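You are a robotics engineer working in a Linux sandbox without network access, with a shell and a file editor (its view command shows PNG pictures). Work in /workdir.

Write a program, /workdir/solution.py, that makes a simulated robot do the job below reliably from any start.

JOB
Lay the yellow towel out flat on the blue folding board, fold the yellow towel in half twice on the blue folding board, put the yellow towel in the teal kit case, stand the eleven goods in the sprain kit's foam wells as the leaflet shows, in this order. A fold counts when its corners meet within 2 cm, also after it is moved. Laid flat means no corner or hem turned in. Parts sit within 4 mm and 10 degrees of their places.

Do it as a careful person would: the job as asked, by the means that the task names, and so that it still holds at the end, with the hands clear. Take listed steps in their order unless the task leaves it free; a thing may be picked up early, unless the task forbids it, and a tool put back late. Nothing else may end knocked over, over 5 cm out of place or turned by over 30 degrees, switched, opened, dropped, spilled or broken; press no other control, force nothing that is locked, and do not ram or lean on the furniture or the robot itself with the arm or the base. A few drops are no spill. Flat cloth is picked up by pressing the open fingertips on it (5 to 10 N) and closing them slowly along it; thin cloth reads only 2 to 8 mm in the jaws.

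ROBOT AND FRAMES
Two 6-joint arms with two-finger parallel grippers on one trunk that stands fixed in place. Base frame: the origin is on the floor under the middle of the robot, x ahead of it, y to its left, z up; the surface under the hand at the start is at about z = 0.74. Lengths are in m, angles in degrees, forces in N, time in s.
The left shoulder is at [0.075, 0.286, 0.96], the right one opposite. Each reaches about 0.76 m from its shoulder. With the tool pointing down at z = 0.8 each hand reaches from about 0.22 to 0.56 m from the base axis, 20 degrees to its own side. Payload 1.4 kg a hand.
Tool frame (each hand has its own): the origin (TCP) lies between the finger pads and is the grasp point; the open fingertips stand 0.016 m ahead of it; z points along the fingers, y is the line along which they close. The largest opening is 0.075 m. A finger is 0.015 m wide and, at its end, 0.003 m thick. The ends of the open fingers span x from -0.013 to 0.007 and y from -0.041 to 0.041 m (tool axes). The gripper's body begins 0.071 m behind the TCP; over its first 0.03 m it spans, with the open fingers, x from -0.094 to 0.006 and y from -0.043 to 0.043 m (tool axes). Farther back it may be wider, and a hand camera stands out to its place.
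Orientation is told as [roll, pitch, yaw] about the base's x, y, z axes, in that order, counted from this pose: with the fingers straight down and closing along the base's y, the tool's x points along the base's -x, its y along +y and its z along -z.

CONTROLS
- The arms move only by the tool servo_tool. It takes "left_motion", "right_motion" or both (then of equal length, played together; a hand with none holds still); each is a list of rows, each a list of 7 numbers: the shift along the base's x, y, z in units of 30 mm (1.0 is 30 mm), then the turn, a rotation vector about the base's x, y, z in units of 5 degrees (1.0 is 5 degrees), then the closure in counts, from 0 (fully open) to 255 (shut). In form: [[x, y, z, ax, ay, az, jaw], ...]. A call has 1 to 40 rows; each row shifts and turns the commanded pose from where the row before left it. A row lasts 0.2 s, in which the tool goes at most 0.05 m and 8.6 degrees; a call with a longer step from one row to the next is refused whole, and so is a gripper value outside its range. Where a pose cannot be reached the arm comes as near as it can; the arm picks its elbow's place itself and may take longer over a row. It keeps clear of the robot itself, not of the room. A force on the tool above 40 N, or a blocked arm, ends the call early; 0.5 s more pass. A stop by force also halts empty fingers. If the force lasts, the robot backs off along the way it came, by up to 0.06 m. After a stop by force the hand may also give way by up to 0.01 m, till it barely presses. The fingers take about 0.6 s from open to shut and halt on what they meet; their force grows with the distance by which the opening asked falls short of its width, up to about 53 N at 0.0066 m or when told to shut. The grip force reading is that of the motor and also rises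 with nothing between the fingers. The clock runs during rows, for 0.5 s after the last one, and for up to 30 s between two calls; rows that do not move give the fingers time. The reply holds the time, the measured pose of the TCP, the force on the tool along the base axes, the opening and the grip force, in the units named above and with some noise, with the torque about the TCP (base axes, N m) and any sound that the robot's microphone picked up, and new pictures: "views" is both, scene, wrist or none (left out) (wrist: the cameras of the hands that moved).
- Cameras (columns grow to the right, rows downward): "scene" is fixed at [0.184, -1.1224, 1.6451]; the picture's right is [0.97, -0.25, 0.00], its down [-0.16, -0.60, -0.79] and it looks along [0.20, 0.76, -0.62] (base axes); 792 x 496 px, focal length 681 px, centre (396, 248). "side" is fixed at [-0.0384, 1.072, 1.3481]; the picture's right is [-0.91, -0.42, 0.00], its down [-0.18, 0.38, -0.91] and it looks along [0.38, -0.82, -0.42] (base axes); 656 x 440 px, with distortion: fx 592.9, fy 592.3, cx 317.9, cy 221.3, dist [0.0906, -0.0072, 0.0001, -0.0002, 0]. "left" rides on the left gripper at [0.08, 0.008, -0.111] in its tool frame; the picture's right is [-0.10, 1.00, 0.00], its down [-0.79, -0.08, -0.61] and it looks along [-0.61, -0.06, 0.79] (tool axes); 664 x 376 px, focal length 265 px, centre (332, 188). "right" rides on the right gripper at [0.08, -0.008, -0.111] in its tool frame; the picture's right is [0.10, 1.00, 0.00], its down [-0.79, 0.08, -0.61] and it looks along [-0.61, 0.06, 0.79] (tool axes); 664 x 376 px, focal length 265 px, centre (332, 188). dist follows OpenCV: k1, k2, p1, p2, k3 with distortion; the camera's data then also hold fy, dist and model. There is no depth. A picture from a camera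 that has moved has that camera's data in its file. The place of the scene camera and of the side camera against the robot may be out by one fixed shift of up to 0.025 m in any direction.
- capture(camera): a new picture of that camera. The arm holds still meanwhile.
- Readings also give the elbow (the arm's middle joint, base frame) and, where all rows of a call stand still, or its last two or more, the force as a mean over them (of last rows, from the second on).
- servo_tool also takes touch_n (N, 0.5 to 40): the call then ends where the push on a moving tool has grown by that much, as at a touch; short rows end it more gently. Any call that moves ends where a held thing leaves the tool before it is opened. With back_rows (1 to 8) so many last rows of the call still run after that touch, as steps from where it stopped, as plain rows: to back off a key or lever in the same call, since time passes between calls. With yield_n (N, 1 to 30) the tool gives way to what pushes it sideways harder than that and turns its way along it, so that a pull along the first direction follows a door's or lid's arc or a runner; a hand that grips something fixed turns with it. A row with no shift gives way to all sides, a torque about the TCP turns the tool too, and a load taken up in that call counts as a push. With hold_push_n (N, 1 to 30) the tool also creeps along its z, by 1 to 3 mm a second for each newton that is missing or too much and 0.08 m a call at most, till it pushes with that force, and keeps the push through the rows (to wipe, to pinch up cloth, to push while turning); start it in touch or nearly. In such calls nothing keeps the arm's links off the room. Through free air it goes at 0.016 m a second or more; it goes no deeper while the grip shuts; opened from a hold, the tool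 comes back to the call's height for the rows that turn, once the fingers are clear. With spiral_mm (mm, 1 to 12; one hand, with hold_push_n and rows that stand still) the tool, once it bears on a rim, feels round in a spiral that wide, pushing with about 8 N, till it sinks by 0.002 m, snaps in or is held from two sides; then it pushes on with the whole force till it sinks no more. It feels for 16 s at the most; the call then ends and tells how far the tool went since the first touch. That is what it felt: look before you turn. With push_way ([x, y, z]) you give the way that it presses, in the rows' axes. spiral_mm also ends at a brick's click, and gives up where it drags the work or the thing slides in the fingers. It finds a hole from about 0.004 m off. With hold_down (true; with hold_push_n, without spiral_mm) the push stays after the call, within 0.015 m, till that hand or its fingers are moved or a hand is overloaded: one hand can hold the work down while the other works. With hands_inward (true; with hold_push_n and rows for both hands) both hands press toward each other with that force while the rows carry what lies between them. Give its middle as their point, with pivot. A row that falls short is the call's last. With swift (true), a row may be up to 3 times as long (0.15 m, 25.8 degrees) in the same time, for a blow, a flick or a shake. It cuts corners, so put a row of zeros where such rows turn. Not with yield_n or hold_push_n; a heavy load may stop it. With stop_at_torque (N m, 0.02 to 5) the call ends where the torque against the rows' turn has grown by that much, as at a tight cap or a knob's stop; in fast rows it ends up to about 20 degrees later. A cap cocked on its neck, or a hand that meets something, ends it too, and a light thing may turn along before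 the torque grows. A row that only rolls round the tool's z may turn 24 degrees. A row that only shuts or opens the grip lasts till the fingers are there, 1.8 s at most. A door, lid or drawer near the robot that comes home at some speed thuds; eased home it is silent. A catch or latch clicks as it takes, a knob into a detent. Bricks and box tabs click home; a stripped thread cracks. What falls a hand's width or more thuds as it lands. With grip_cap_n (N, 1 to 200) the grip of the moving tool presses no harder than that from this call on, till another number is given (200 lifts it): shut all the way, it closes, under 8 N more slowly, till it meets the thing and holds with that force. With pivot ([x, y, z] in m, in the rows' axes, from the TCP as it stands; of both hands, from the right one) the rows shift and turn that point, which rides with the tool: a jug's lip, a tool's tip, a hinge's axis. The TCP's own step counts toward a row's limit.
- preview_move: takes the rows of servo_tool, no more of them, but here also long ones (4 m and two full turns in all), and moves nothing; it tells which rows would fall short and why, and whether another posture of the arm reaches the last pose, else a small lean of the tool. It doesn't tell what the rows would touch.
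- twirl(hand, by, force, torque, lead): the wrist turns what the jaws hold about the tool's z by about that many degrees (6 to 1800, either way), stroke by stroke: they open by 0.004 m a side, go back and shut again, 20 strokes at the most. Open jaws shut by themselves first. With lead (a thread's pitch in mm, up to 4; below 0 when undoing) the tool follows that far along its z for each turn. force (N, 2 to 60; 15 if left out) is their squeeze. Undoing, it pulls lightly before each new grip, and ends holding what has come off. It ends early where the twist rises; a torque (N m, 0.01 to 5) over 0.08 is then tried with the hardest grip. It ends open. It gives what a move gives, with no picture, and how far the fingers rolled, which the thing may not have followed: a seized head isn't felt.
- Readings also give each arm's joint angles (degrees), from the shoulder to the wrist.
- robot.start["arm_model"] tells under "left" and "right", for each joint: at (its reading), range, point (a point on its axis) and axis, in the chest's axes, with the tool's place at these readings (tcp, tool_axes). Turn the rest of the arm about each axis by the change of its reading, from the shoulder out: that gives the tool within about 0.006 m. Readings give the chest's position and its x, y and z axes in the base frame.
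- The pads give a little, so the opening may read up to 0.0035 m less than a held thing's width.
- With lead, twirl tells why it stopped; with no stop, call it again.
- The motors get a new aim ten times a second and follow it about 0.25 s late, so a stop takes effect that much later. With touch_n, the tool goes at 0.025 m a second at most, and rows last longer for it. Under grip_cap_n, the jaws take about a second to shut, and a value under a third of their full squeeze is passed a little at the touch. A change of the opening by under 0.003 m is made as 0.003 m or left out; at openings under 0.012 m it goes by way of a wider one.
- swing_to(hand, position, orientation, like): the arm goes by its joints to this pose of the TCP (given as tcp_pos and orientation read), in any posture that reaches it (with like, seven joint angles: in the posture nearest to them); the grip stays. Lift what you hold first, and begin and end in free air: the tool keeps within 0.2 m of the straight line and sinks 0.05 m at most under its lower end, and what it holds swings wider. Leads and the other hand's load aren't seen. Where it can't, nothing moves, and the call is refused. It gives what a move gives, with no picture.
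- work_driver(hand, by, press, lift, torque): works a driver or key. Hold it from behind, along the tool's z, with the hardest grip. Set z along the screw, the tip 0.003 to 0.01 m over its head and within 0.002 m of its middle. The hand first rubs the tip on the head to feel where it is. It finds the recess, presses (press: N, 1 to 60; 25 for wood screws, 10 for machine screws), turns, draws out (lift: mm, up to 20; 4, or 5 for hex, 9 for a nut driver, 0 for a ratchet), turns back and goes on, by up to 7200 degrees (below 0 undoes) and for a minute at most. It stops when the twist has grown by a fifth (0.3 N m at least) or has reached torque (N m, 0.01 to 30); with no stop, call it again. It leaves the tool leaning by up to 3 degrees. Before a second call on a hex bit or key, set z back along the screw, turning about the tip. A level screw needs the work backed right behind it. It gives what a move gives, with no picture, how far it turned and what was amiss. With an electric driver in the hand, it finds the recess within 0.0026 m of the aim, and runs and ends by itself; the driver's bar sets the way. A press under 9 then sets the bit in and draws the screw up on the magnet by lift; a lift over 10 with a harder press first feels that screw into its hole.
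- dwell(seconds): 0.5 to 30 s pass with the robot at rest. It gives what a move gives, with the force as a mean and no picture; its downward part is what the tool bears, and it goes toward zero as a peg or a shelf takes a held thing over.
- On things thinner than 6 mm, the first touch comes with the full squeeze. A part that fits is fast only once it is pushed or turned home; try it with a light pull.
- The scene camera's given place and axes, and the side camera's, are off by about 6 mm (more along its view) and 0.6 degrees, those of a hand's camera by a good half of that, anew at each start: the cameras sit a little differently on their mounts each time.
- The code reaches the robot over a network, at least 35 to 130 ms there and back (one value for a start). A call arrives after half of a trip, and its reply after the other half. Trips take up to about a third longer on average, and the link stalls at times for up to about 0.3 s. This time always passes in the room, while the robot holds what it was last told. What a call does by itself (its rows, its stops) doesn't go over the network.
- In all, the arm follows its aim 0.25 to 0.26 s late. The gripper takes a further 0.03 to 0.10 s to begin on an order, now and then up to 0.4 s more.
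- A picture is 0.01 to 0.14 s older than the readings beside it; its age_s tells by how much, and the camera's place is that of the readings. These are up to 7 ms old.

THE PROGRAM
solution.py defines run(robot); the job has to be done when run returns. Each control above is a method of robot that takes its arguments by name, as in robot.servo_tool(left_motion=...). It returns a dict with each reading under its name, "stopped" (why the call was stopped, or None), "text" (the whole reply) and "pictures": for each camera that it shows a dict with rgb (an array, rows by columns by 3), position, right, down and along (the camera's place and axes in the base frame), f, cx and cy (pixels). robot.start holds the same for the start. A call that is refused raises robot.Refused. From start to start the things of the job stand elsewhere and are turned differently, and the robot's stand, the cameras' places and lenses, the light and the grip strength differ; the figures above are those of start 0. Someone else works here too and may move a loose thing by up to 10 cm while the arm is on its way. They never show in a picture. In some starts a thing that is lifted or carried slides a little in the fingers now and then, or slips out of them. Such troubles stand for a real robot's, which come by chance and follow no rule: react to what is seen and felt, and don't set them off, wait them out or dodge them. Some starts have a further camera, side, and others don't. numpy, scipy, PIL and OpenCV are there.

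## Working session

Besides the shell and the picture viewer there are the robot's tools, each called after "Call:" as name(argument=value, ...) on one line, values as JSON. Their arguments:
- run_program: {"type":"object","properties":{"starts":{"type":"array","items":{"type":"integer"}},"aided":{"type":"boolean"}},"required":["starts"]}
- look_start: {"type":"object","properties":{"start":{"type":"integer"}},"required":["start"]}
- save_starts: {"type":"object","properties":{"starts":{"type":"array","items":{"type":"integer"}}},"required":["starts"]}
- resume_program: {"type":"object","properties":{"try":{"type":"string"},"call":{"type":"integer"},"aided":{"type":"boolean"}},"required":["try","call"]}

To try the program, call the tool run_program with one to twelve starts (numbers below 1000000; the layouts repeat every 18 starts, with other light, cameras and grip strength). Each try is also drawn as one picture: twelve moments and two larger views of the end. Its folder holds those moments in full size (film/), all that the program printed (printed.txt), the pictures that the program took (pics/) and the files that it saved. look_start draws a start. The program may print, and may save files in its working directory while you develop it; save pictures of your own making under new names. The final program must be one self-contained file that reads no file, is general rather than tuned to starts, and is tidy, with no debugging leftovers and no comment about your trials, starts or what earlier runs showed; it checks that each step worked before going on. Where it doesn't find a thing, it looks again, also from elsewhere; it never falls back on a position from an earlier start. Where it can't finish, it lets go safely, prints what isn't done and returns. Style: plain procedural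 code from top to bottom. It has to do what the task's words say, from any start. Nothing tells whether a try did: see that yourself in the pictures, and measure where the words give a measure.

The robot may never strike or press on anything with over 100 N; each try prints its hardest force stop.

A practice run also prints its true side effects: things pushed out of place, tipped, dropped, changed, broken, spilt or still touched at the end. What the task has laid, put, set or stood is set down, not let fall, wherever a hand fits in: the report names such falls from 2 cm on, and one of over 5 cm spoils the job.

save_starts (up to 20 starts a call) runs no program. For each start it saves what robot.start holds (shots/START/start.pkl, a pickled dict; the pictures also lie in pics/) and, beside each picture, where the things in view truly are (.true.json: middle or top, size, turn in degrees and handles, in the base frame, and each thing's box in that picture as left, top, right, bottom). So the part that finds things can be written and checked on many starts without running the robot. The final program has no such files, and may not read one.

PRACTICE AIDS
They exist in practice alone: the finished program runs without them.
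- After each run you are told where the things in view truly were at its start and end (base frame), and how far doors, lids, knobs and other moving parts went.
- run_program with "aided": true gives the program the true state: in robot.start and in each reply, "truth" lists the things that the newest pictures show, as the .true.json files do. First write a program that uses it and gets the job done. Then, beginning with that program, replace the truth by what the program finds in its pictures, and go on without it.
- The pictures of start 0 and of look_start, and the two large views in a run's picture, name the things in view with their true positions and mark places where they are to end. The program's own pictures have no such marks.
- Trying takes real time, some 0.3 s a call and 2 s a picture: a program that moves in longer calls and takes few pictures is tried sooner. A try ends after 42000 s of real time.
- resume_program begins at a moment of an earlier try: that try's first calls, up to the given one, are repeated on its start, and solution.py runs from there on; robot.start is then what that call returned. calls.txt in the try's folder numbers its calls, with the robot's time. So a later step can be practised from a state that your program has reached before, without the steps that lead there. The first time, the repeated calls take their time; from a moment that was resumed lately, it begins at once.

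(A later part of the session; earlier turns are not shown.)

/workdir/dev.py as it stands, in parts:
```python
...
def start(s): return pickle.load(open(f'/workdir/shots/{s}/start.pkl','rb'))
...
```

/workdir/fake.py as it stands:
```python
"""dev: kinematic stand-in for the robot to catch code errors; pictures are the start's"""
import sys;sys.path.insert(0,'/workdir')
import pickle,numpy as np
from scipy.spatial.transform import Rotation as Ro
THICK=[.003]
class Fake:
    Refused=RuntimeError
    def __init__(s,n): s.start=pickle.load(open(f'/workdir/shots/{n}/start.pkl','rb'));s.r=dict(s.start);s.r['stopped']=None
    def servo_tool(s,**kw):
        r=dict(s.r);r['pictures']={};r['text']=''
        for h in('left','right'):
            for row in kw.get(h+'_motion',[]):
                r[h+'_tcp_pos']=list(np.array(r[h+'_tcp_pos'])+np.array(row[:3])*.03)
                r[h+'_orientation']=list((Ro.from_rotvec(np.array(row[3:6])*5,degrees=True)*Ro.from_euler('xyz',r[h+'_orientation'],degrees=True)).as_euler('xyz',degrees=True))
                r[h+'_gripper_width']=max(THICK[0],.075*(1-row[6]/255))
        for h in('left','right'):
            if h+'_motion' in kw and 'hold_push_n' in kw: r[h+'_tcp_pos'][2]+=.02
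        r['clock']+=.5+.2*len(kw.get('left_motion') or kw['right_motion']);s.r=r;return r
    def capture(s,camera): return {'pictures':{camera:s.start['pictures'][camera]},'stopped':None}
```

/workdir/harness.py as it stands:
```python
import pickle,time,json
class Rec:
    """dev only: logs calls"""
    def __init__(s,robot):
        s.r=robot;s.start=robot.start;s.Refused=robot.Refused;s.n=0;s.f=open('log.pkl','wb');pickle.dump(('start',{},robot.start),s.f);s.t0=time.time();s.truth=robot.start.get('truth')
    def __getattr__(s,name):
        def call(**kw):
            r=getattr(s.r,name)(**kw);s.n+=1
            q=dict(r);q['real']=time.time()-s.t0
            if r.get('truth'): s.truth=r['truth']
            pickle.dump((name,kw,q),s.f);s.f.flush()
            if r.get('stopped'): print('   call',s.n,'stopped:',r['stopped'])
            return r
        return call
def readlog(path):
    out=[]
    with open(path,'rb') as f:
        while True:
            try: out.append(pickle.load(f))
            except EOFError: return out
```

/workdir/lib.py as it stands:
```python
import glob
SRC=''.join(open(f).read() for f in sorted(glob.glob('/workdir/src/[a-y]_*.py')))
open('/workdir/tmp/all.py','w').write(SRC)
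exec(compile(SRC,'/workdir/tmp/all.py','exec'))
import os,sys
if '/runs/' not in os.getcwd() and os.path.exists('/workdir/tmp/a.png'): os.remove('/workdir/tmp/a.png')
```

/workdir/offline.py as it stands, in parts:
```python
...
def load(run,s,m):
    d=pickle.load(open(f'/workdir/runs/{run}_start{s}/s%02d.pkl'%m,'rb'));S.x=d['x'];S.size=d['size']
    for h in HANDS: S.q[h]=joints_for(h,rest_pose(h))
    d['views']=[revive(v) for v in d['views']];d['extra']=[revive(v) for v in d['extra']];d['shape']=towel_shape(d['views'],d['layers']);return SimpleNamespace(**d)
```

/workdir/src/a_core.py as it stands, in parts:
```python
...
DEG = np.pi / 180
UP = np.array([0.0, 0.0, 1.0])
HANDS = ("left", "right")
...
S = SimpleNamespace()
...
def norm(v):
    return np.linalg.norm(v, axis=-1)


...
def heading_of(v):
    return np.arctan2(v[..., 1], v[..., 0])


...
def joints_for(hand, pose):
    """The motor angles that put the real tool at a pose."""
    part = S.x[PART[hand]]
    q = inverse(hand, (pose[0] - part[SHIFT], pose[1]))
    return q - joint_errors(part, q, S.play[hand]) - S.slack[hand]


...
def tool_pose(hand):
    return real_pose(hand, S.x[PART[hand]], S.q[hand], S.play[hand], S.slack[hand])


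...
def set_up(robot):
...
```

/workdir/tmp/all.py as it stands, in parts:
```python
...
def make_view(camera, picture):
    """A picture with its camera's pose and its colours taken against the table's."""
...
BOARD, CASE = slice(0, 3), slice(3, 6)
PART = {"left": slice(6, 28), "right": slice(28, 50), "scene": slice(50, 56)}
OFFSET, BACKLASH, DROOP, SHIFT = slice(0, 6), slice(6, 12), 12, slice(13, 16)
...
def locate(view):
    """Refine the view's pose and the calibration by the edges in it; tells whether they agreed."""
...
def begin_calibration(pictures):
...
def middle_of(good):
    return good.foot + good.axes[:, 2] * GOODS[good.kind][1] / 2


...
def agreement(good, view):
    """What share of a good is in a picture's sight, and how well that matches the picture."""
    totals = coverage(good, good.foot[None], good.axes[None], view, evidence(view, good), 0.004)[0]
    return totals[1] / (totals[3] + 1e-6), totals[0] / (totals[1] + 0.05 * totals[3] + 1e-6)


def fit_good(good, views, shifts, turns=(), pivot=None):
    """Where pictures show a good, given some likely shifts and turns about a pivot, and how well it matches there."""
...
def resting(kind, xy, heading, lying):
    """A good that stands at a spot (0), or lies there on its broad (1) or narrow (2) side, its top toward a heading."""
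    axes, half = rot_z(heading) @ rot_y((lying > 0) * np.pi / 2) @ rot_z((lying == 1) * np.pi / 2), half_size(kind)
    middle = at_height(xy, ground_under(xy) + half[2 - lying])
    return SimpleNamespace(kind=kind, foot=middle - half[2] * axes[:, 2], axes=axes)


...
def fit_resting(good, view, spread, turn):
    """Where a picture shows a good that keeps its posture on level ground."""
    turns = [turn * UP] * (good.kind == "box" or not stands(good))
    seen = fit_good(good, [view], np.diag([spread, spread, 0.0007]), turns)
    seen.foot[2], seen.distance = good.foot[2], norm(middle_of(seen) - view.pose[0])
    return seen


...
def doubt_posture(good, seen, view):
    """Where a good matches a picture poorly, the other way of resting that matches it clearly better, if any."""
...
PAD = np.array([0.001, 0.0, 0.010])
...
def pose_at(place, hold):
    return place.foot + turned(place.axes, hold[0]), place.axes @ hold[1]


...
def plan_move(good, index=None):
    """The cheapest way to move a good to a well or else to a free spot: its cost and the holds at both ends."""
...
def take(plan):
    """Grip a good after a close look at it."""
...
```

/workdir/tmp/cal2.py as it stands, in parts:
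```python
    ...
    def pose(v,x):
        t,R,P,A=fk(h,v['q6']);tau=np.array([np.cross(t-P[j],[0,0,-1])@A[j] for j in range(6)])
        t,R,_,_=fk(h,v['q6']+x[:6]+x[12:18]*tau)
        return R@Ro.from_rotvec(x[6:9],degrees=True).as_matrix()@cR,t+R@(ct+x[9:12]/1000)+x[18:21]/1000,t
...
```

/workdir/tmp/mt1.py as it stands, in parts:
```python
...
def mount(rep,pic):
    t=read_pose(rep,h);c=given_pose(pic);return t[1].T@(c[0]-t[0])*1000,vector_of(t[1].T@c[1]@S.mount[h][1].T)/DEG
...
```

```bash
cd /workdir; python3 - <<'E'
import numpy as np
C={100:[[0.456,0.079,0.762],[0.464,0.065,0.77],[0.457,0.076,0.747],[0.455,0.077,0.755]],
101:[[0.326,0.043,0.762],[0.316,0.032,0.771],[0.321,0.04,0.747],[0.326,0.044,0.756]],
102:[[0.417,-0.016,0.748],[0.414,-0.01,0.756],[0.418,-0.007,0.762],[0.416,-0.019,0.769]],
103:[[0.445,-0.025,0.753],[0.448,-0.026,0.759],[0.45,-0.036,0.769],[0.447,-0.027,0.747]],
104:[[0.458,0.03,0.766],[0.464,0.027,0.754],[0.461,0.026,0.748],[0.456,0.016,0.77]],
105:[[0.372,0.034,0.753],[0.371,0.04,0.759],[0.372,0.028,0.766],[0.377,0.032,0.747]],
106:[[0.384,0.0,0.753],[0.389,-0.002,0.757],[0.386,-0.017,0.773],[0.386,-0.005,0.747]],
107:[[0.405,0.058,0.754],[0.403,0.068,0.761],[0.402,0.056,0.771],[0.405,0.053,0.747]],
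108:[[0.454,-0.084,0.747],[0.452,-0.089,0.765],[0.446,-0.078,0.764],[0.451,-0.076,0.752]],
109:[[0.394,-0.053,0.767],[0.386,-0.04,0.764],[0.384,-0.041,0.751],[0.389,-0.045,0.747]],
110:[[0.45,0.08,0.747],[0.45,0.083,0.752],[0.45,0.084,0.758],[0.438,0.077,0.767]],
111:[[0.332,0.083,0.773],[0.326,0.096,0.747],[0.327,0.098,0.755],[0.332,0.099,0.763]]}
for s,c in C.items():
    c=np.array(c);d=c[:,None]-c;print(s,'xy %.1f  3d %.1f'%(np.linalg.norm(d[...,:2],axis=-1).max()*1e3,np.linalg.norm(d,axis=-1).max()*1e3))
E
ls runs/031_start103 runs/031_start103/film; ls runs/031_start103/pics | wc -l; ls runs/031_start103/pics | tail -50 | tr '\n' ' '; tail -75 runs/031_start103/calls.txt | tr '\n' ';'
```

```text
100 xy 16.1  3d 26.4
101 xy 15.6  3d 25.8
102 xy 12.2  3d 21.2
103 xy 12.1  3d 24.0
104 xy 14.1  3d 24.7
105 xy 12.0  3d 20.0
106 xy 17.1  3d 28.6
107 xy 15.1  3d 24.4
108 xy 13.0  3d 19.7
109 xy 15.6  3d 22.4
110 xy 13.9  3d 23.5
111 xy 16.0  3d 29.7
runs/031_start103:
calls.txt
film
film.png
pics
printed.txt
solution.py

runs/031_start103/film:
00_0s.png
01_40s.png
02_76s.png
03_113s.png
04_147s.png
05_198s.png
06_262s.png
07_326s.png
08_397s.png
09_500s.png
10_625s.png
11_751s.png
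178
254_right.json 254_right.png 260_right.json 260_right.png 264_right.json 264_right.png 269_right.json 269_right.png 272_right.json 272_right.png 277_right.json 277_right.png 282_right.json 282_right.png 285_right.json 285_right.png 292_right.json 292_right.png 297_right.json 297_right.png 299_right.json 299_right.png 304_right.json 304_right.png 308_right.json 308_right.png 313_right.json 313_right.png 316_right.json 316_right.png 325_right.json 325_right.png 327_right.json 327_right.png 329_right.json 329_right.png 331_right.json 331_right.png 335_right.json 335_right.png 338_right.json 338_right.png 341_right.json 341_right.png 343_right.json 343_right.png 346_right.json 346_right.png 348_right.json 348_right.png 232 553.8 s capture;233 559.5 s servo_tool;234 559.5 s capture;235 561.3 s servo_tool;236 562.6 s servo_tool;237 564.6 s servo_tool;238 571.1 s servo_tool;239 571.1 s capture;240 573.2 s servo_tool;241 574.4 s servo_tool;242 575.4 s servo_tool;243 580.2 s servo_tool;244 580.3 s capture;245 582.1 s servo_tool;246 585.5 s servo_tool;247 585.5 s capture;248 587.0 s servo_tool;249 587.9 s servo_tool;250 588.9 s servo_tool;251 589.9 s servo_tool;252 598.1 s servo_tool;253 598.2 s capture;254 599.4 s servo_tool;255 600.5 s servo_tool;256 601.9 s servo_tool;257 603.7 s servo_tool;258 603.8 s capture;259 608.8 s servo_tool;260 608.9 s capture;261 610.7 s servo_tool;262 612.1 s servo_tool;263 614.0 s servo_tool;264 618.3 s servo_tool;265 618.4 s capture;266 620.5 s servo_tool;267 625.3 s servo_tool;268 625.4 s capture;269 626.5 s servo_tool;270 627.6 s servo_tool;271 629.0 s servo_tool;272 630.6 s servo_tool;273 630.7 s capture;274 640.3 s servo_tool;275 641.4 s servo_tool;276 641.5 s capture;277 645.5 s servo_tool;278 646.9 s servo_tool;279 648.0 s servo_tool;280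 652.2 s servo_tool;281 653.8 s servo_tool;282 655.2 s servo_tool;283 662.5 s servo_tool;284 662.5 s capture;285 672.0 s servo_tool;286 672.1 s capture;287 683.3 s servo_tool;288 683.4 s capture;289 686.5 s servo_tool;290 686.6 s capture;291 696.7 s servo_tool;292 697.7 s servo_tool;293 697.8 s capture;294 702.1 s servo_tool;295 703.3 s servo_tool;296 703.4 s capture;297 708.6 s servo_tool;298 716.6 s servo_tool;299 716.7 s capture;300 727.2 s servo_tool;301 727.3 s capture;302 740.1 s servo_tool;303 740.2 s capture;304 746.6 s servo_tool;305 746.7 s capture;306 751.0 s servo_tool;
```

View /workdir/runs/031_start103/film.png

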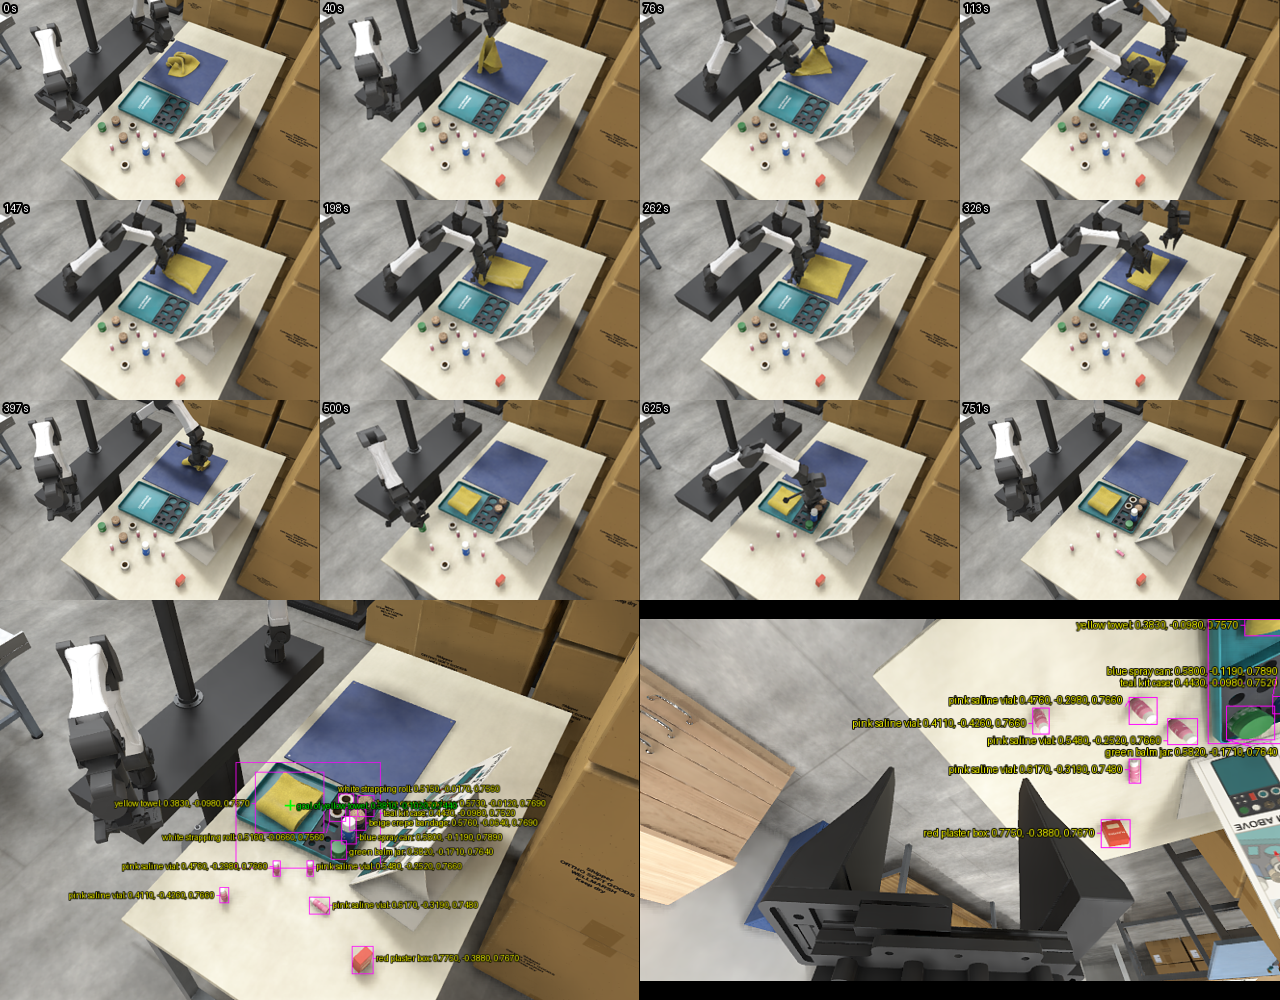

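```bash
cd /workdir; python3 - <<'E'
import cv2,numpy as np,json,glob
fs=sorted(glob.glob('runs/031_start103/pics/*_right.png'))[-11:]
ims=[]
for f in fs:
    im=cv2.imread(f);j=json.load(open(f[:-3]+'json'))
    print(f[-13:],{k:(np.round(v,3).tolist() if isinstance(v,list) else v) for k,v in j.items() if k in('position','along')})
    im=cv2.resize(im,(498,282),interpolation=cv2.INTER_AREA);cv2.putText(im,f[-13:-10],(4,16),0,.6,(0,0,255),2);ims.append(im)
ims.append(np.zeros_like(ims[0]))
cv2.imwrite('tmp/a.png',np.vstack([np.hstack(ims[i:i+3]) for i in range(0,12,3)]))
E
cat runs/031_start103/pics/325_right.json | head -c 600
```

```text
316_right.png {'position': [0.635, -0.365, 0.788], 'along': [0.97, -0.18, 0.165]}
325_right.png {'position': [0.397, -0.366, 1.086], 'along': [0.926, -0.055, -0.374]}
327_right.png {'position': [0.642, -0.367, 0.8], 'along': [0.968, -0.159, 0.191]}
329_right.png {'position': [0.395, -0.325, 1.096], 'along': [0.585, -0.69, -0.426]}
331_right.png {'position': [0.46, -0.339, 1.05], 'along': [0.585, -0.703, -0.405]}
335_right.png {'position': [0.622, -0.363, 0.783], 'along': [0.979, -0.18, 0.092]}
338_right.png {'position': [0.624, -0.366, 0.779], 'along': [0.987, -0.156, 0.04]}
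341_right.png {'position': [0.489, -0.381, 0.99], 'along': [0.964, -0.029, -0.265]}
343_right.png {'position': [0.645, -0.363, 0.802], 'along': [0.962, -0.182, 0.202]}
346_right.png {'position': [0.437, -0.368, 1.026], 'along': [0.956, -0.065, -0.286]}
348_right.png {'position': [0.433, -0.419, 1.025], 'along': [0.69, 0.624, -0.367]}
{"position": [0.3972, -0.3661, 1.0864], "right": [0.0532, 0.9984, -0.0159], "down": [0.3742, -0.0052, 0.9274], "along": [0.9258, -0.0553, -0.3738], "f": 265.3, "cx": 332.0, "cy": 188.0, "age_s": 0.028}
```

View /workdir/tmp/a.png

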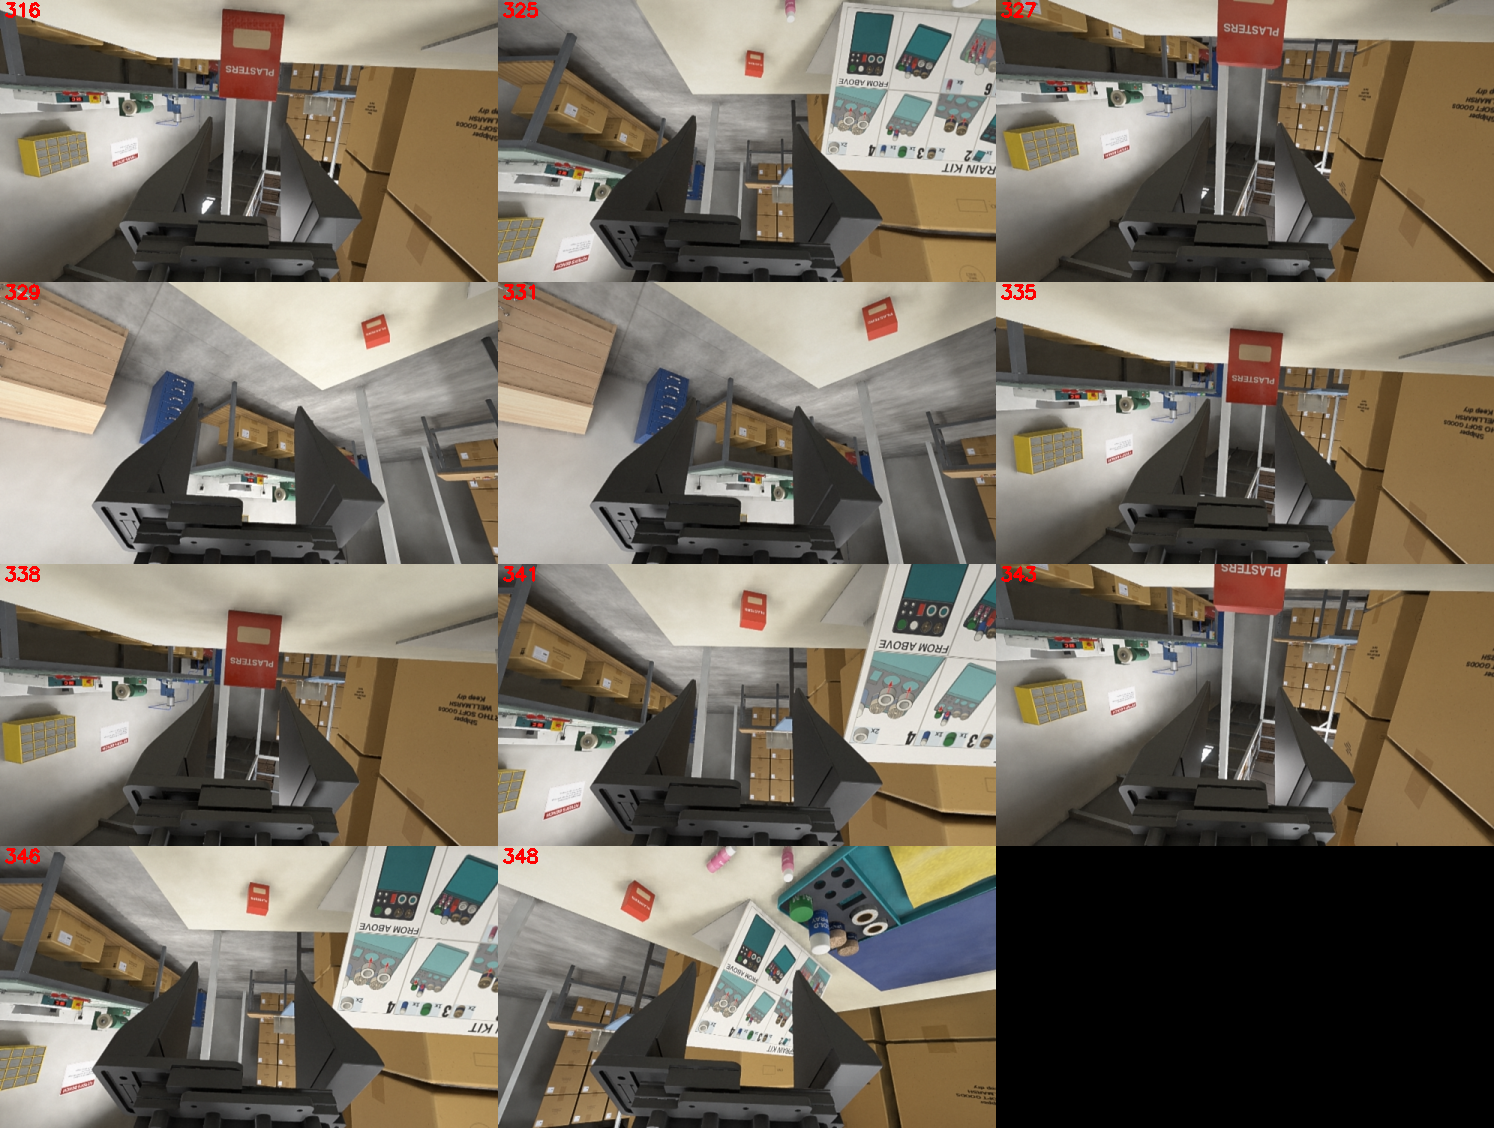

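```bash
cd /workdir; python3 - <<'E'
import cv2,numpy as np,json,glob
fs=sorted(glob.glob('runs/031_start103/pics/*_right.png'))
ims=[]
for f in fs[-40:]:
    j=json.load(open(f[:-3]+'json'));R=np.array([j['right'],j['down'],j['along']]);l=R@(np.array([.635,-.322,.76])-j['position'])
    uv=np.array([j['cx'],j['cy']])+j['f']*l[:2]/l[2]
    if l[2]>0.02 and -30<uv[0]<694 and -30<uv[1]<400:
        im=cv2.getRectSubPix(cv2.imread(f),(120,120),tuple(np.clip(uv,[60,60],[604,316]).tolist()));im=cv2.resize(im,(240,240),interpolation=cv2.INTER_CUBIC);cv2.putText(im,f[-13:-10],(4,16),0,.6,(0,0,255),2);ims.append(im)
ims=ims[-10:]
while len(ims)%5: ims.append(np.zeros_like(ims[0]))
cv2.imwrite('tmp/a.png',np.vstack([np.hstack(ims[i:i+5]) for i in range(0,len(ims),5)]))
E
grep -a -A3 "^6box" runs/029_start85/dev.txt | cut -c1-400; grep -a -A2 "^6box" runs/027_start49/dev.txt | cut -c1-400; cat offline.py | head -60; cat exp29.py
```

```text
6box* t-65 c7.0 g42 #145 {#146 40 (right hand): the arm was blocked; the commanded pos} see [6,-3,0]0/0 w39 |00 [1,-3,-3]1/1 
6box t-22 c0.8 g46 #161 see [-3,2,0]0/0 w22 |11 [-1,1,0]11/12 FORCE (0.007, 0) =>  LOOSE +3 [1,1,-1]56/56 t357 r28 
6box* t10 c0.4 g52 #182 see [1,0,-1]56/56 w21 |00 [-1,-2,-1]0/1 
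6box t-22 c0.5 g55 #194 see [0,-2,0]0/0 w21 |11 [1,0,-1]12/12 |11 [0,0,0]2/3 in <C+115 Y z1> |11 [0,0,0]12/12 |11 [0,0,-1]2/2 in <D+115 Y z3> |11 [-1,0,0]11/11 |11 [-2,0,0]2/2 in <A-154 Y z1> |11 [-2,0,0]12/12 |11 [-1,0,0]2/2 in <B+115 Y z1> =>  ok +1 [0,-1,0]0/0 t447 r35 
7via t-25 c0.5 g66 #230 see [0,1,0]0/0 w15 |11 [-2,0,1]15/16 |11 [-1,0,1]2/4 in <C-104 Y z0> =>  ok  [-1,0,0]0/0 t477 r38 
8via t-19 c0.5 g70 #245 see [-1,-2,0]0/0 w15 |11 [-2,-1,1]15/15 |10 [-1,0,1]2/2 in <D-100 Y z3> |11 [-2,-1,1]15/15 |10 [-2,0,1]1/2 in <A-100 Y z0> =>  ok  [-1,0,0]0/0 t517 r41 
9via t-14 c0.2 g76 #266 see [-1,0,0]0/0 w15 |10 [-1,0,1]15/15 |10 [0,1,0]2/2 in <B-105 Y z0> =>  ok  [-1,1,0]0/0 t547 r43 
6box* t-67 c6.4 g30 #112 {#113 40 (right hand): the arm was blocked; the commanded pos} see [3,-2,0]0/0 w39 |00 [-2,1,-4]5/3 
6box t-22 c0.8 g34 #129 see [0,-1,0]0/0 w22 |11 [0,0,-1]15/13 |11 [-2,0,0]2/3 in =>  ok  [1,0,0]0/0 t289 r17 
7via t-25 c0.5 g38 #145 see [0,1,0]0/0 w15 |11 [0,1,0]15/15 |11 [0,1,-1]1/1 in =>  ok  [0,2,0]0/0 t317 r19 
8via t-19 c0.5 g42 #160 see [0,-2,0]0/0 w15 |11 [-1,1,0]15/15 |10 [0,0,-1]2/2 in =>  ok  [0,2,0]0/0 t347 r21 
import sys;sys.path.insert(0,'/workdir')
exec(open('/workdir/lib.py').read())
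from harness import *
import fake,glob
np.set_printoptions(precision=3,suppress=True,linewidth=220)
def first(run,s):
    with open(f'/workdir/runs/{run}_start{s}/log.pkl','rb') as f: return pickle.load(f)[2]
def boot(run,s):
    rb=SimpleNamespace(start=first(run,s));set_up(rb);begin_calibration(rb.start['pictures'])
def revive(d):
    v=SimpleNamespace(**d);v.rgb=v.rgb.astype(np.float32);v.hidden=v.hidden.astype(np.float32);balance(v);paint(v);return v
def load(run,s,m):
    d=pickle.load(open(f'/workdir/runs/{run}_start{s}/s%02d.pkl'%m,'rb'));S.x=d['x'];S.size=d['size']
    for h in HANDS: S.q[h]=joints_for(h,rest_pose(h))
    d['views']=[revive(v) for v in d['views']];d['extra']=[revive(v) for v in d['extra']];d['shape']=towel_shape(d['views'],d['layers']);return SimpleNamespace(**d)
# run 029: goods only; shove variants, repeated insertions, forced mis-seated box
VAR={'A':(1.2,.6),'B':(2.0,.6),'C':(2.8,1.2)}
EXP=SimpleNamespace(k=start_no(),var='A',shove=None,forced=start_no()%2,rng=np.random.default_rng(start_no()),rows=[])
DEVG.limit=75*60
@wrapper('pack_towel')
def _(old): pass
@wrapper('give_under')
def _(old,hand,push):
    d=unit(push*[1,1,0]);r=at_height(direction(bearing(hand,tool_pose(hand)[0])),0.)
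    EXP.shove=.007*d-.002*r if EXP.var=='D' else old(hand,VAR[EXP.var][0]*d-VAR[EXP.var][1]*UP)
    return EXP.shove
def one_try(old,index,way):
    good=S.held;EXP.k+=1;EXP.var='ABCD'[EXP.k%4];c0=DEVG.case;r=old(index,way)
    with safe():
        t=true_of(good);rel=wrap(way+S.x[CASE][2]-bearing('right',good.foot))/DEG
        z=t and (t['centre'][2]-FLOOR_Z-GOODS[good.kind][1]/2)*1000
        W('<%s%+d %s z%s>'%(EXP.var,rel,'Y' if r else 'N',t and '%.0f'%z))
        EXP.rows.append(dict(index=index,kind=good.kind,var=EXP.var,rel=rel,way=way,ok=r,z=z,t=t,shove=EXP.shove,case=(c0,DEVG.case),g=DEVG.n,call=S.robot.n,foot=good.foot-well_place(index).foot,hold=good.hold,tool=tool_pose('right')))
        pickle.dump(EXP.rows,open('tries.pkl','wb'))
    return r
@wrapper('slide_in')
def _(old,index,way):
    good=S.held
    if good.kind=='box' and EXP.forced:
        EXP.forced=0;off=[(.007,0),(-.007,0),(0,.005),(.011,0),(-.011,0),(0,-.005)][start_no()//2%6];W('FORCE',off)
        w=well_place(index);p=SimpleNamespace(foot=at_height(w.foot+w.axes@[*off,0],FOAM_Z+.008),axes=w.axes)
        glide({'right':[pose_at(p,good.hold)]},.006);settle({'right':pose_at(p,good.hold)},.002)
        p.foot=p.foot-.008*UP;glide({'right':[pose_at(p,good.hold)]},.005,free=False);release()
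        vars(good).update(vars(well_place(index)),well=index);S.filled.add(index);raise Forced
    r=one_try(old,index,way)
    if index in EXP.__dict__.setdefault('done',set()) or not r: return r
    EXP.done.add(index)
    for rep in range({'roll':3,'box':3,'vial':int(index==8)}.get(good.kind,0)):
        pursue(paths_through({'right':[shifted(tool_pose('right'),(FOAM_Z+.012-good.foot[2])*UP)]},.006),free=False);check_hold()
        ways,costs=entry_costs(good,index,(good.hold[0][None],good.hold[1][None]));costs=costs[:,0]+EXP.rng.random(len(ways))*.6
        if np.isfinite(costs).any(): way=ways[costs.argmin()]
        cross_over(pose_at(entry(index,way)[0],good.hold),0);look_in_hand()
        r=one_try(old,index,way)
    return r
class Forced(Exception): pass
@wrapper('seat')
def _(old,index):
    try: return old(index)
    except Forced: pass
```

View /workdir/tmp/a.png

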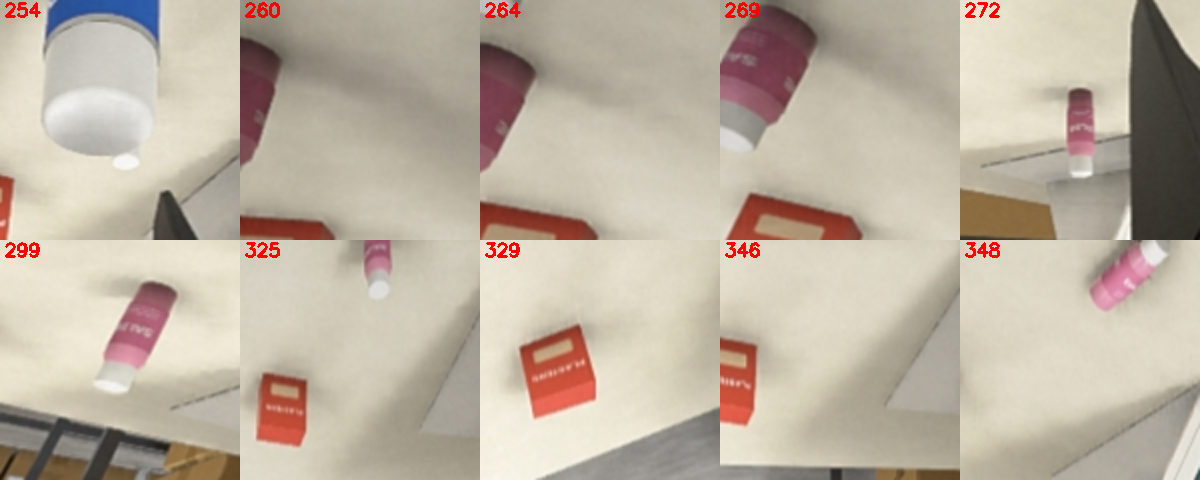

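Call:
save_starts(starts=[103,101,107])

```text
shots/103: start.pkl, pics/000_scene.true.json, pics/000_right.true.json, pics/000_left.true.json, pics/000_side.true.json
shots/101: start.pkl, pics/000_scene.true.json, pics/000_right.true.json, pics/000_left.true.json, pics/000_side.true.json
shots/107: start.pkl, pics/000_scene.true.json, pics/000_right.true.json, pics/000_left.true.json, pics/000_side.true.json
```

```bash
cd /workdir; cat fake.py | head -70; ls shots/103 2>/dev/null; ls runs/031_start103/pics | head -8
```

```text
"""dev: kinematic stand-in for the robot to catch code errors; pictures are the start's"""
import sys;sys.path.insert(0,'/workdir')
import pickle,numpy as np
from scipy.spatial.transform import Rotation as Ro
THICK=[.003]
class Fake:
    Refused=RuntimeError
    def __init__(s,n): s.start=pickle.load(open(f'/workdir/shots/{n}/start.pkl','rb'));s.r=dict(s.start);s.r['stopped']=None
    def servo_tool(s,**kw):
        r=dict(s.r);r['pictures']={};r['text']=''
        for h in('left','right'):
            for row in kw.get(h+'_motion',[]):
                r[h+'_tcp_pos']=list(np.array(r[h+'_tcp_pos'])+np.array(row[:3])*.03)
                r[h+'_orientation']=list((Ro.from_rotvec(np.array(row[3:6])*5,degrees=True)*Ro.from_euler('xyz',r[h+'_orientation'],degrees=True)).as_euler('xyz',degrees=True))
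                r[h+'_gripper_width']=max(THICK[0],.075*(1-row[6]/255))
        for h in('left','right'):
            if h+'_motion' in kw and 'hold_push_n' in kw: r[h+'_tcp_pos'][2]+=.02
        r['clock']+=.5+.2*len(kw.get('left_motion') or kw['right_motion']);s.r=r;return r
    def capture(s,camera): return {'pictures':{camera:s.start['pictures'][camera]},'stopped':None}
pics
start.pkl
000_left.json
000_left.png
000_right.json
000_right.png
000_scene.json
000_scene.png
000_side.json
000_side.png
```

```bash
cd /workdir; cat > replay.py <<'E'
"""dev: replay the pictures of a clean run (pics/*.png + json) through the calibration"""
import sys;sys.path.insert(0,'/workdir')
exec(open('/workdir/lib.py').read())
import pickle,json,glob
np.set_printoptions(precision=3,suppress=True,linewidth=220)
def boot(s):
    rb=SimpleNamespace(start=pickle.load(open(f'/workdir/shots/{s}/start.pkl','rb')));set_up(rb);begin_calibration(rb.start['pictures']);S.reply=dict(S.reply)
    S.missed,S.failed,S.looked_from,S.handled=[],[],[],True
def pics(r,s): return sorted(f for f in glob.glob(f'/workdir/runs/{r}_start{s}/pics/*.png') if '/000_' not in f)
def view_of(f,width=.0699):
    cam=f.split('_')[-1][:-4];p=json.load(open(f[:-3]+'json'));p['rgb']=cv2.imread(f)[...,::-1]
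    if cam in HANDS: S.reply[cam+'_gripper_width']=width
    v=make_view(cam,p)
    if cam in HANDS: S.q[cam]=v.q
    locate(v)
    if cam in HANDS: S.slack[cam]=v.slack[:6]
    return v
def mm(v): return (np.asarray(v)*1000).round().astype(int).tolist()
E
cat > tmp/r1.py <<'E'
exec(open('/workdir/replay.py').read())
boot(103);F=pics('031',103);V={}
for f in F:
    n=int(f.split('/')[-1][:3]);v=view_of(f)
    if n>150 and v.camera=='right': V[n]=v
    print(n,v.camera[0],int(v.located),end='; ')
print();print('board',S.x[BOARD],'case',S.x[CASE]);print('right',(S.x[PART['right']][:6]/DEG).round(1),mm(S.x[PART['right']][SHIFT]),(np.sqrt(np.diag(S.cov))[PART['right']][:6]/DEG).round(2))
pickle.dump(({k:v for k,v in S.__dict__.items() if k!='robot'},{n:v for n,v in V.items() if n>=316 or n<225}),open('/workdir/tmp/r103.pkl','wb'))
print(np.round(S.limits['right']/DEG))
E
time python3 tmp/r1.py
```

```text
4 l 1; 6 l 1; 9 l 1; 20 r 1; 22 r 1; 24 r 1; 27 r 1; 39 l 1; 41 l 1; 57 l 1; 59 l 1; 63 l 1; 64 r 1; 78 l 1; 80 l 1; 85 l 1; 86 r 1; 99 l 1; 101 l 1; 106 l 1; 107 r 1; 119 l 1; 121 l 1; 125 r 1; 126 l 1; 133 r 1; 134 l 1; 144 l 1; 146 l 1; 148 l 1; 150 l 1; 153 l 1; 159 l 1; 161 l 1; 168 l 1; 170 l 1; 172 l 1; 174 r 1; 178 l 1; 183 s 1; 185 s 1; 189 l 1; 191 l 1; 194 r 1; 197 r 1; 199 r 0; 201 r 1; 203 r 1; 205 r 1; 211 r 1; 214 r 1; 219 r 1; 221 r 1; 227 r 1; 230 r 1; 235 r 1; 238 r 0; 243 r 1; 246 r 1; 251 r 1; 254 r 1; 260 r 0; 264 r 0; 269 r 0; 272 r 1; 277 r 0; 282 r 0; 285 r 0; 292 r 0; 297 r 0; 299 r 1; 304 r 0; 308 r 0; 313 r 0; 316 r 0; 325 r 0; 327 r 0; 329 r 0; 331 r 0; 335 r 0; 338 r 0; 341 r 0; 343 r 0; 346 r 0; 348 r 0; 
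board [ 0.454  0.25  -0.   ] case [ 0.442 -0.099  0.055]
right [ 0.3  0.2  0.2 -4.  -2.1  0.1] [-16, 3, 2] [0.34 0.17 0.31 0.34 0.1  0.28]
[[-148.  -88.  -88.  -88.  -88. -118.]
 [ 173.  118.   85.   88.   88.  118.]]
real	0m16.413s
user	0m15.293s
sys	0m1.135s
```

```bash
cd /workdir; cat > tmp/r2.py <<'E'
exec(open('/workdir/replay.py').read())
d,V=pickle.load(open('/workdir/tmp/r103.pkl','rb'));S.__dict__.update(d)
def mk(kind,xy,yaw=0):
    g=resting(kind,np.array(xy),yaw,0);g.well=None;g.shifted=False;g.match=.9;g.distance=.3;return g
vials=[mk('vial',p) for p in ([.548,-.252],[.411,-.426],[.64,-.323],[.476,-.298])]
for n,v in V.items():
    box=mk('box',[.773,-.393],(-15+90)*DEG);S.goods=vials+[box]
    sh,ma=agreement(box,v)
    if sh<.2: continue
    dist=norm(middle_of(box)-v.pose[0]);s=fit_resting(box,v,.005+.01*dist,.15)
    s2=fit_good(box,[v],np.diag([.007,.007,.005]),[.15*UP])
    S.q['right']=v.q
    o=doubt_posture(box,s,v)
    print(n,'cam',mm(v.pose[0]),'tilt %.0f'%(np.arccos(-tool_pose('right')[1][2,2])/DEG),'tcp',mm(tool_pose('right')[0]),'shown %.2f m %.2f'%(sh,ma),'fit',mm(s.foot),'%.0f'%(heading_of(s.axes[:,0])/DEG),'m%.2f sh%.2f'%(s.match,s.shown),'| free z',mm(s2.foot),'%.0f'%(heading_of(s2.axes[:,0])/DEG),'m%.2f'%s2.match,'OTHER' if o else '')
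for x in (.76,.77,.775,.78,.785,.79,.8):
    for vs in (vials,vials[:2]):
        box=mk('box',[x,-.393],(-15+90)*DEG);S.goods=vs+[box];p=plan_move(box)
        print(x,len(vs),'%.1f'%p.cost,*(('tilt %.1f'%(np.arccos(-p.take[1][2,2])/DEG),'pad',mm(p.take[0]+p.take[1]@PAD),'cam',mm(pose_at(box,p.take)[0]+pose_at(box,p.take)[1]@S.mount['right'][0]),'q',(joints_for('right',pose_at(box,p.take))/DEG).round()) if np.isfinite(p.cost) else ()))
E
time python3 tmp/r2.py
```

```text
197 cam [409, -262, 1084] tilt 16 tcp [412, -313, 951] shown 1.00 m 0.49 fit [767, -395, 740] 72 m0.72 sh1.00 | free z [771, -397, 737] 73 m0.74 
201 cam [221, -161, 1082] tilt 15 tcp [253, -203, 950] shown 0.24 m 0.71 fit [774, -391, 740] 71 m0.68 sh0.28 | free z [773, -391, 740] 71 m0.69 
205 cam [307, -430, 864] tilt 34 tcp [418, -356, 818] shown 0.80 m 0.62 fit [776, -395, 740] 74 m0.65 sh0.81 | free z [772, -395, 742] 74 m0.65 
221 cam [242, -404, 873] tilt 33 tcp [330, -307, 823] shown 1.00 m 0.69 fit [774, -394, 740] 75 m0.71 sh1.00 | free z [771, -394, 741] 75 m0.71 
316 cam [625, -360, 789] tilt 65 tcp [760, -389, 819] shown 1.00 m 0.49 fit [773, -395, 740] 76 m0.65 sh1.00 | free z [773, -395, 738] 77 m0.65 
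325 cam [389, -364, 1084] tilt 34 tcp [522, -376, 1038] shown 1.00 m 0.48 fit [770, -388, 740] 75 m0.69 sh1.00 | free z [772, -388, 739] 75 m0.70 
327 cam [633, -362, 801] tilt 67 tcp [767, -388, 834] shown 0.78 m 0.45 fit [770, -390, 740] 72 m0.54 sh0.74 | free z [768, -389, 731] 76 m0.79 OTHER
329 cam [390, -322, 1092] tilt 31 tcp [474, -423, 1039] shown 1.00 m 0.59 fit [770, -395, 740] 73 m0.70 sh1.00 | free z [773, -396, 737] 73 m0.72 
331 cam [455, -336, 1046] tilt 32 tcp [538, -438, 996] shown 1.00 m 0.70 fit [772, -392, 740] 75 m0.71 sh1.00 | free z [774, -392, 738] 74 m0.72 
335 cam [613, -359, 783] tilt 61 tcp [750, -388, 803] shown 1.00 m 0.44 fit [777, -389, 740] 77 m0.65 sh1.00 | free z [777, -390, 738] 77 m0.65 
338 cam [615, -361, 779] tilt 58 tcp [753, -387, 791] shown 1.00 m 0.20 fit [775, -391, 740] 76 m0.26 sh1.00 | free z [775, -391, 726] 76 m0.65 
341 cam [480, -378, 989] tilt 40 tcp [618, -386, 958] shown 1.00 m 0.60 fit [771, -390, 740] 76 m0.68 sh1.00 | free z [774, -390, 737] 74 m0.69 
343 cam [636, -358, 803] tilt 67 tcp [770, -387, 838] shown 0.70 m 0.22 fit [767, -389, 740] 78 m0.21 sh0.65 | free z [766, -389, 723] 76 m0.73 OTHER
346 cam [428, -365, 1024] tilt 39 tcp [565, -378, 990] shown 1.00 m 0.56 fit [768, -390, 740] 76 m0.66 sh1.00 | free z [773, -391, 736] 76 m0.69 
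348 cam [424, -420, 1026] tilt 32 tcp [525, -336, 974] shown 1.00 m 0.60 fit [770, -391, 740] 76 m0.70 sh1.00 | free z [773, -390, 738] 76 m0.71 
0.76 4 3.3 tilt 62.5 pad [0, 0, 38] cam [618, -365, 762] q [ -6.  81. -51.   1.  -6.   4.]
0.76 2 3.3 tilt 62.5 pad [0, 0, 38] cam [618, -365, 762] q [ -6.  81. -51.   1.  -6.   4.]
0.77 4 4.5 tilt 65.0 pad [0, 0, 47] cam [629, -365, 765] q [ -6.  82. -54.   1.  -6.   4.]
0.77 2 4.5 tilt 65.0 pad [0, 0, 47] cam [629, -365, 765] q [ -6.  82. -54.   1.  -6.   4.]
0.775 4 6.4 tilt 67.5 pad [0, 0, 47] cam [635, -365, 759] q [ -6.  83. -54.  -3.  -7.   4.]
0.775 2 6.4 tilt 67.5 pad [0, 0, 47] cam [635, -365, 759] q [ -6.  83. -54.  -3.  -7.   4.]
0.78 4 6.9 tilt 65.0 pad [0, 8, 50] cam [631, -363, 768] q [ -6.  83. -57.   2.  -7.   4.]
0.78 2 6.9 tilt 65.0 pad [0, 8, 50] cam [631, -363, 768] q [ -6.  83. -57.   2.  -7.   4.]
0.785 4 8.2 tilt 67.5 pad [0, 8, 50] cam [637, -363, 762] q [ -6.  84. -56.  -2.  -7.   4.]
0.785 2 8.2 tilt 67.5 pad [0, 8, 50] cam [637, -363, 762] q [ -6.  84. -56.  -2.  -7.   4.]
0.79 4 inf
0.79 2 inf
0.8 4 inf
0.8 2 inf
real	0m8.239s
user	0m10.857s
sys	0m0.539s
```

```bash
cd /workdir; for n in 316 327 335 338 343; do python3 -c "
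import json;j=json.load(open('runs/031_start103/pics/${n}_right.json'));print($n,j['age_s'],j['position'])"; done; python3 - <<'E'
exec(open('/workdir/offline.py').read())
import os
for r,s,a,b in (('029',85,144,153),('027',49,111,120)):
    f=f'/workdir/runs/{r}_start{s}/log.pkl'
    if not os.path.exists(f): print('no log',f);continue
    L=readlog(f);rb=SimpleNamespace(start=L[0][2]);set_up(rb)
    for i in range(a,b):
        name,kw,q=L[i]
        if name=='servo_tool':
            rows=np.array(kw['right_motion']);print(i,len(rows),'sum',(rows[:,:3].sum(0)*30).round(),'last',(rows[-6:,2]*30).round(),'t',q['clock'],'tcp',q['right_tcp_pos'],q['right_orientation'],'F',q['right_force'],q['right_joint angles'],q['stopped'])
        else: print(i,name,q.get('right_tcp_pos'),q['pictures']['right']['position'],q['pictures']['right'].get('age_s'))
    print(L[a+2][2]['text'][:600])
E
```

```text
316 0.036 [0.6347, -0.365, 0.7885]
327 0.042 [0.642, -0.3667, 0.7999]
335 0.016 [0.6222, -0.3634, 0.783]
338 0.031 [0.6243, -0.3656, 0.7788]
343 0.035 [0.6454, -0.3627, 0.8016]
no log /workdir/runs/029_start85/log.pkl
no log /workdir/runs/027_start49/log.pkl
```

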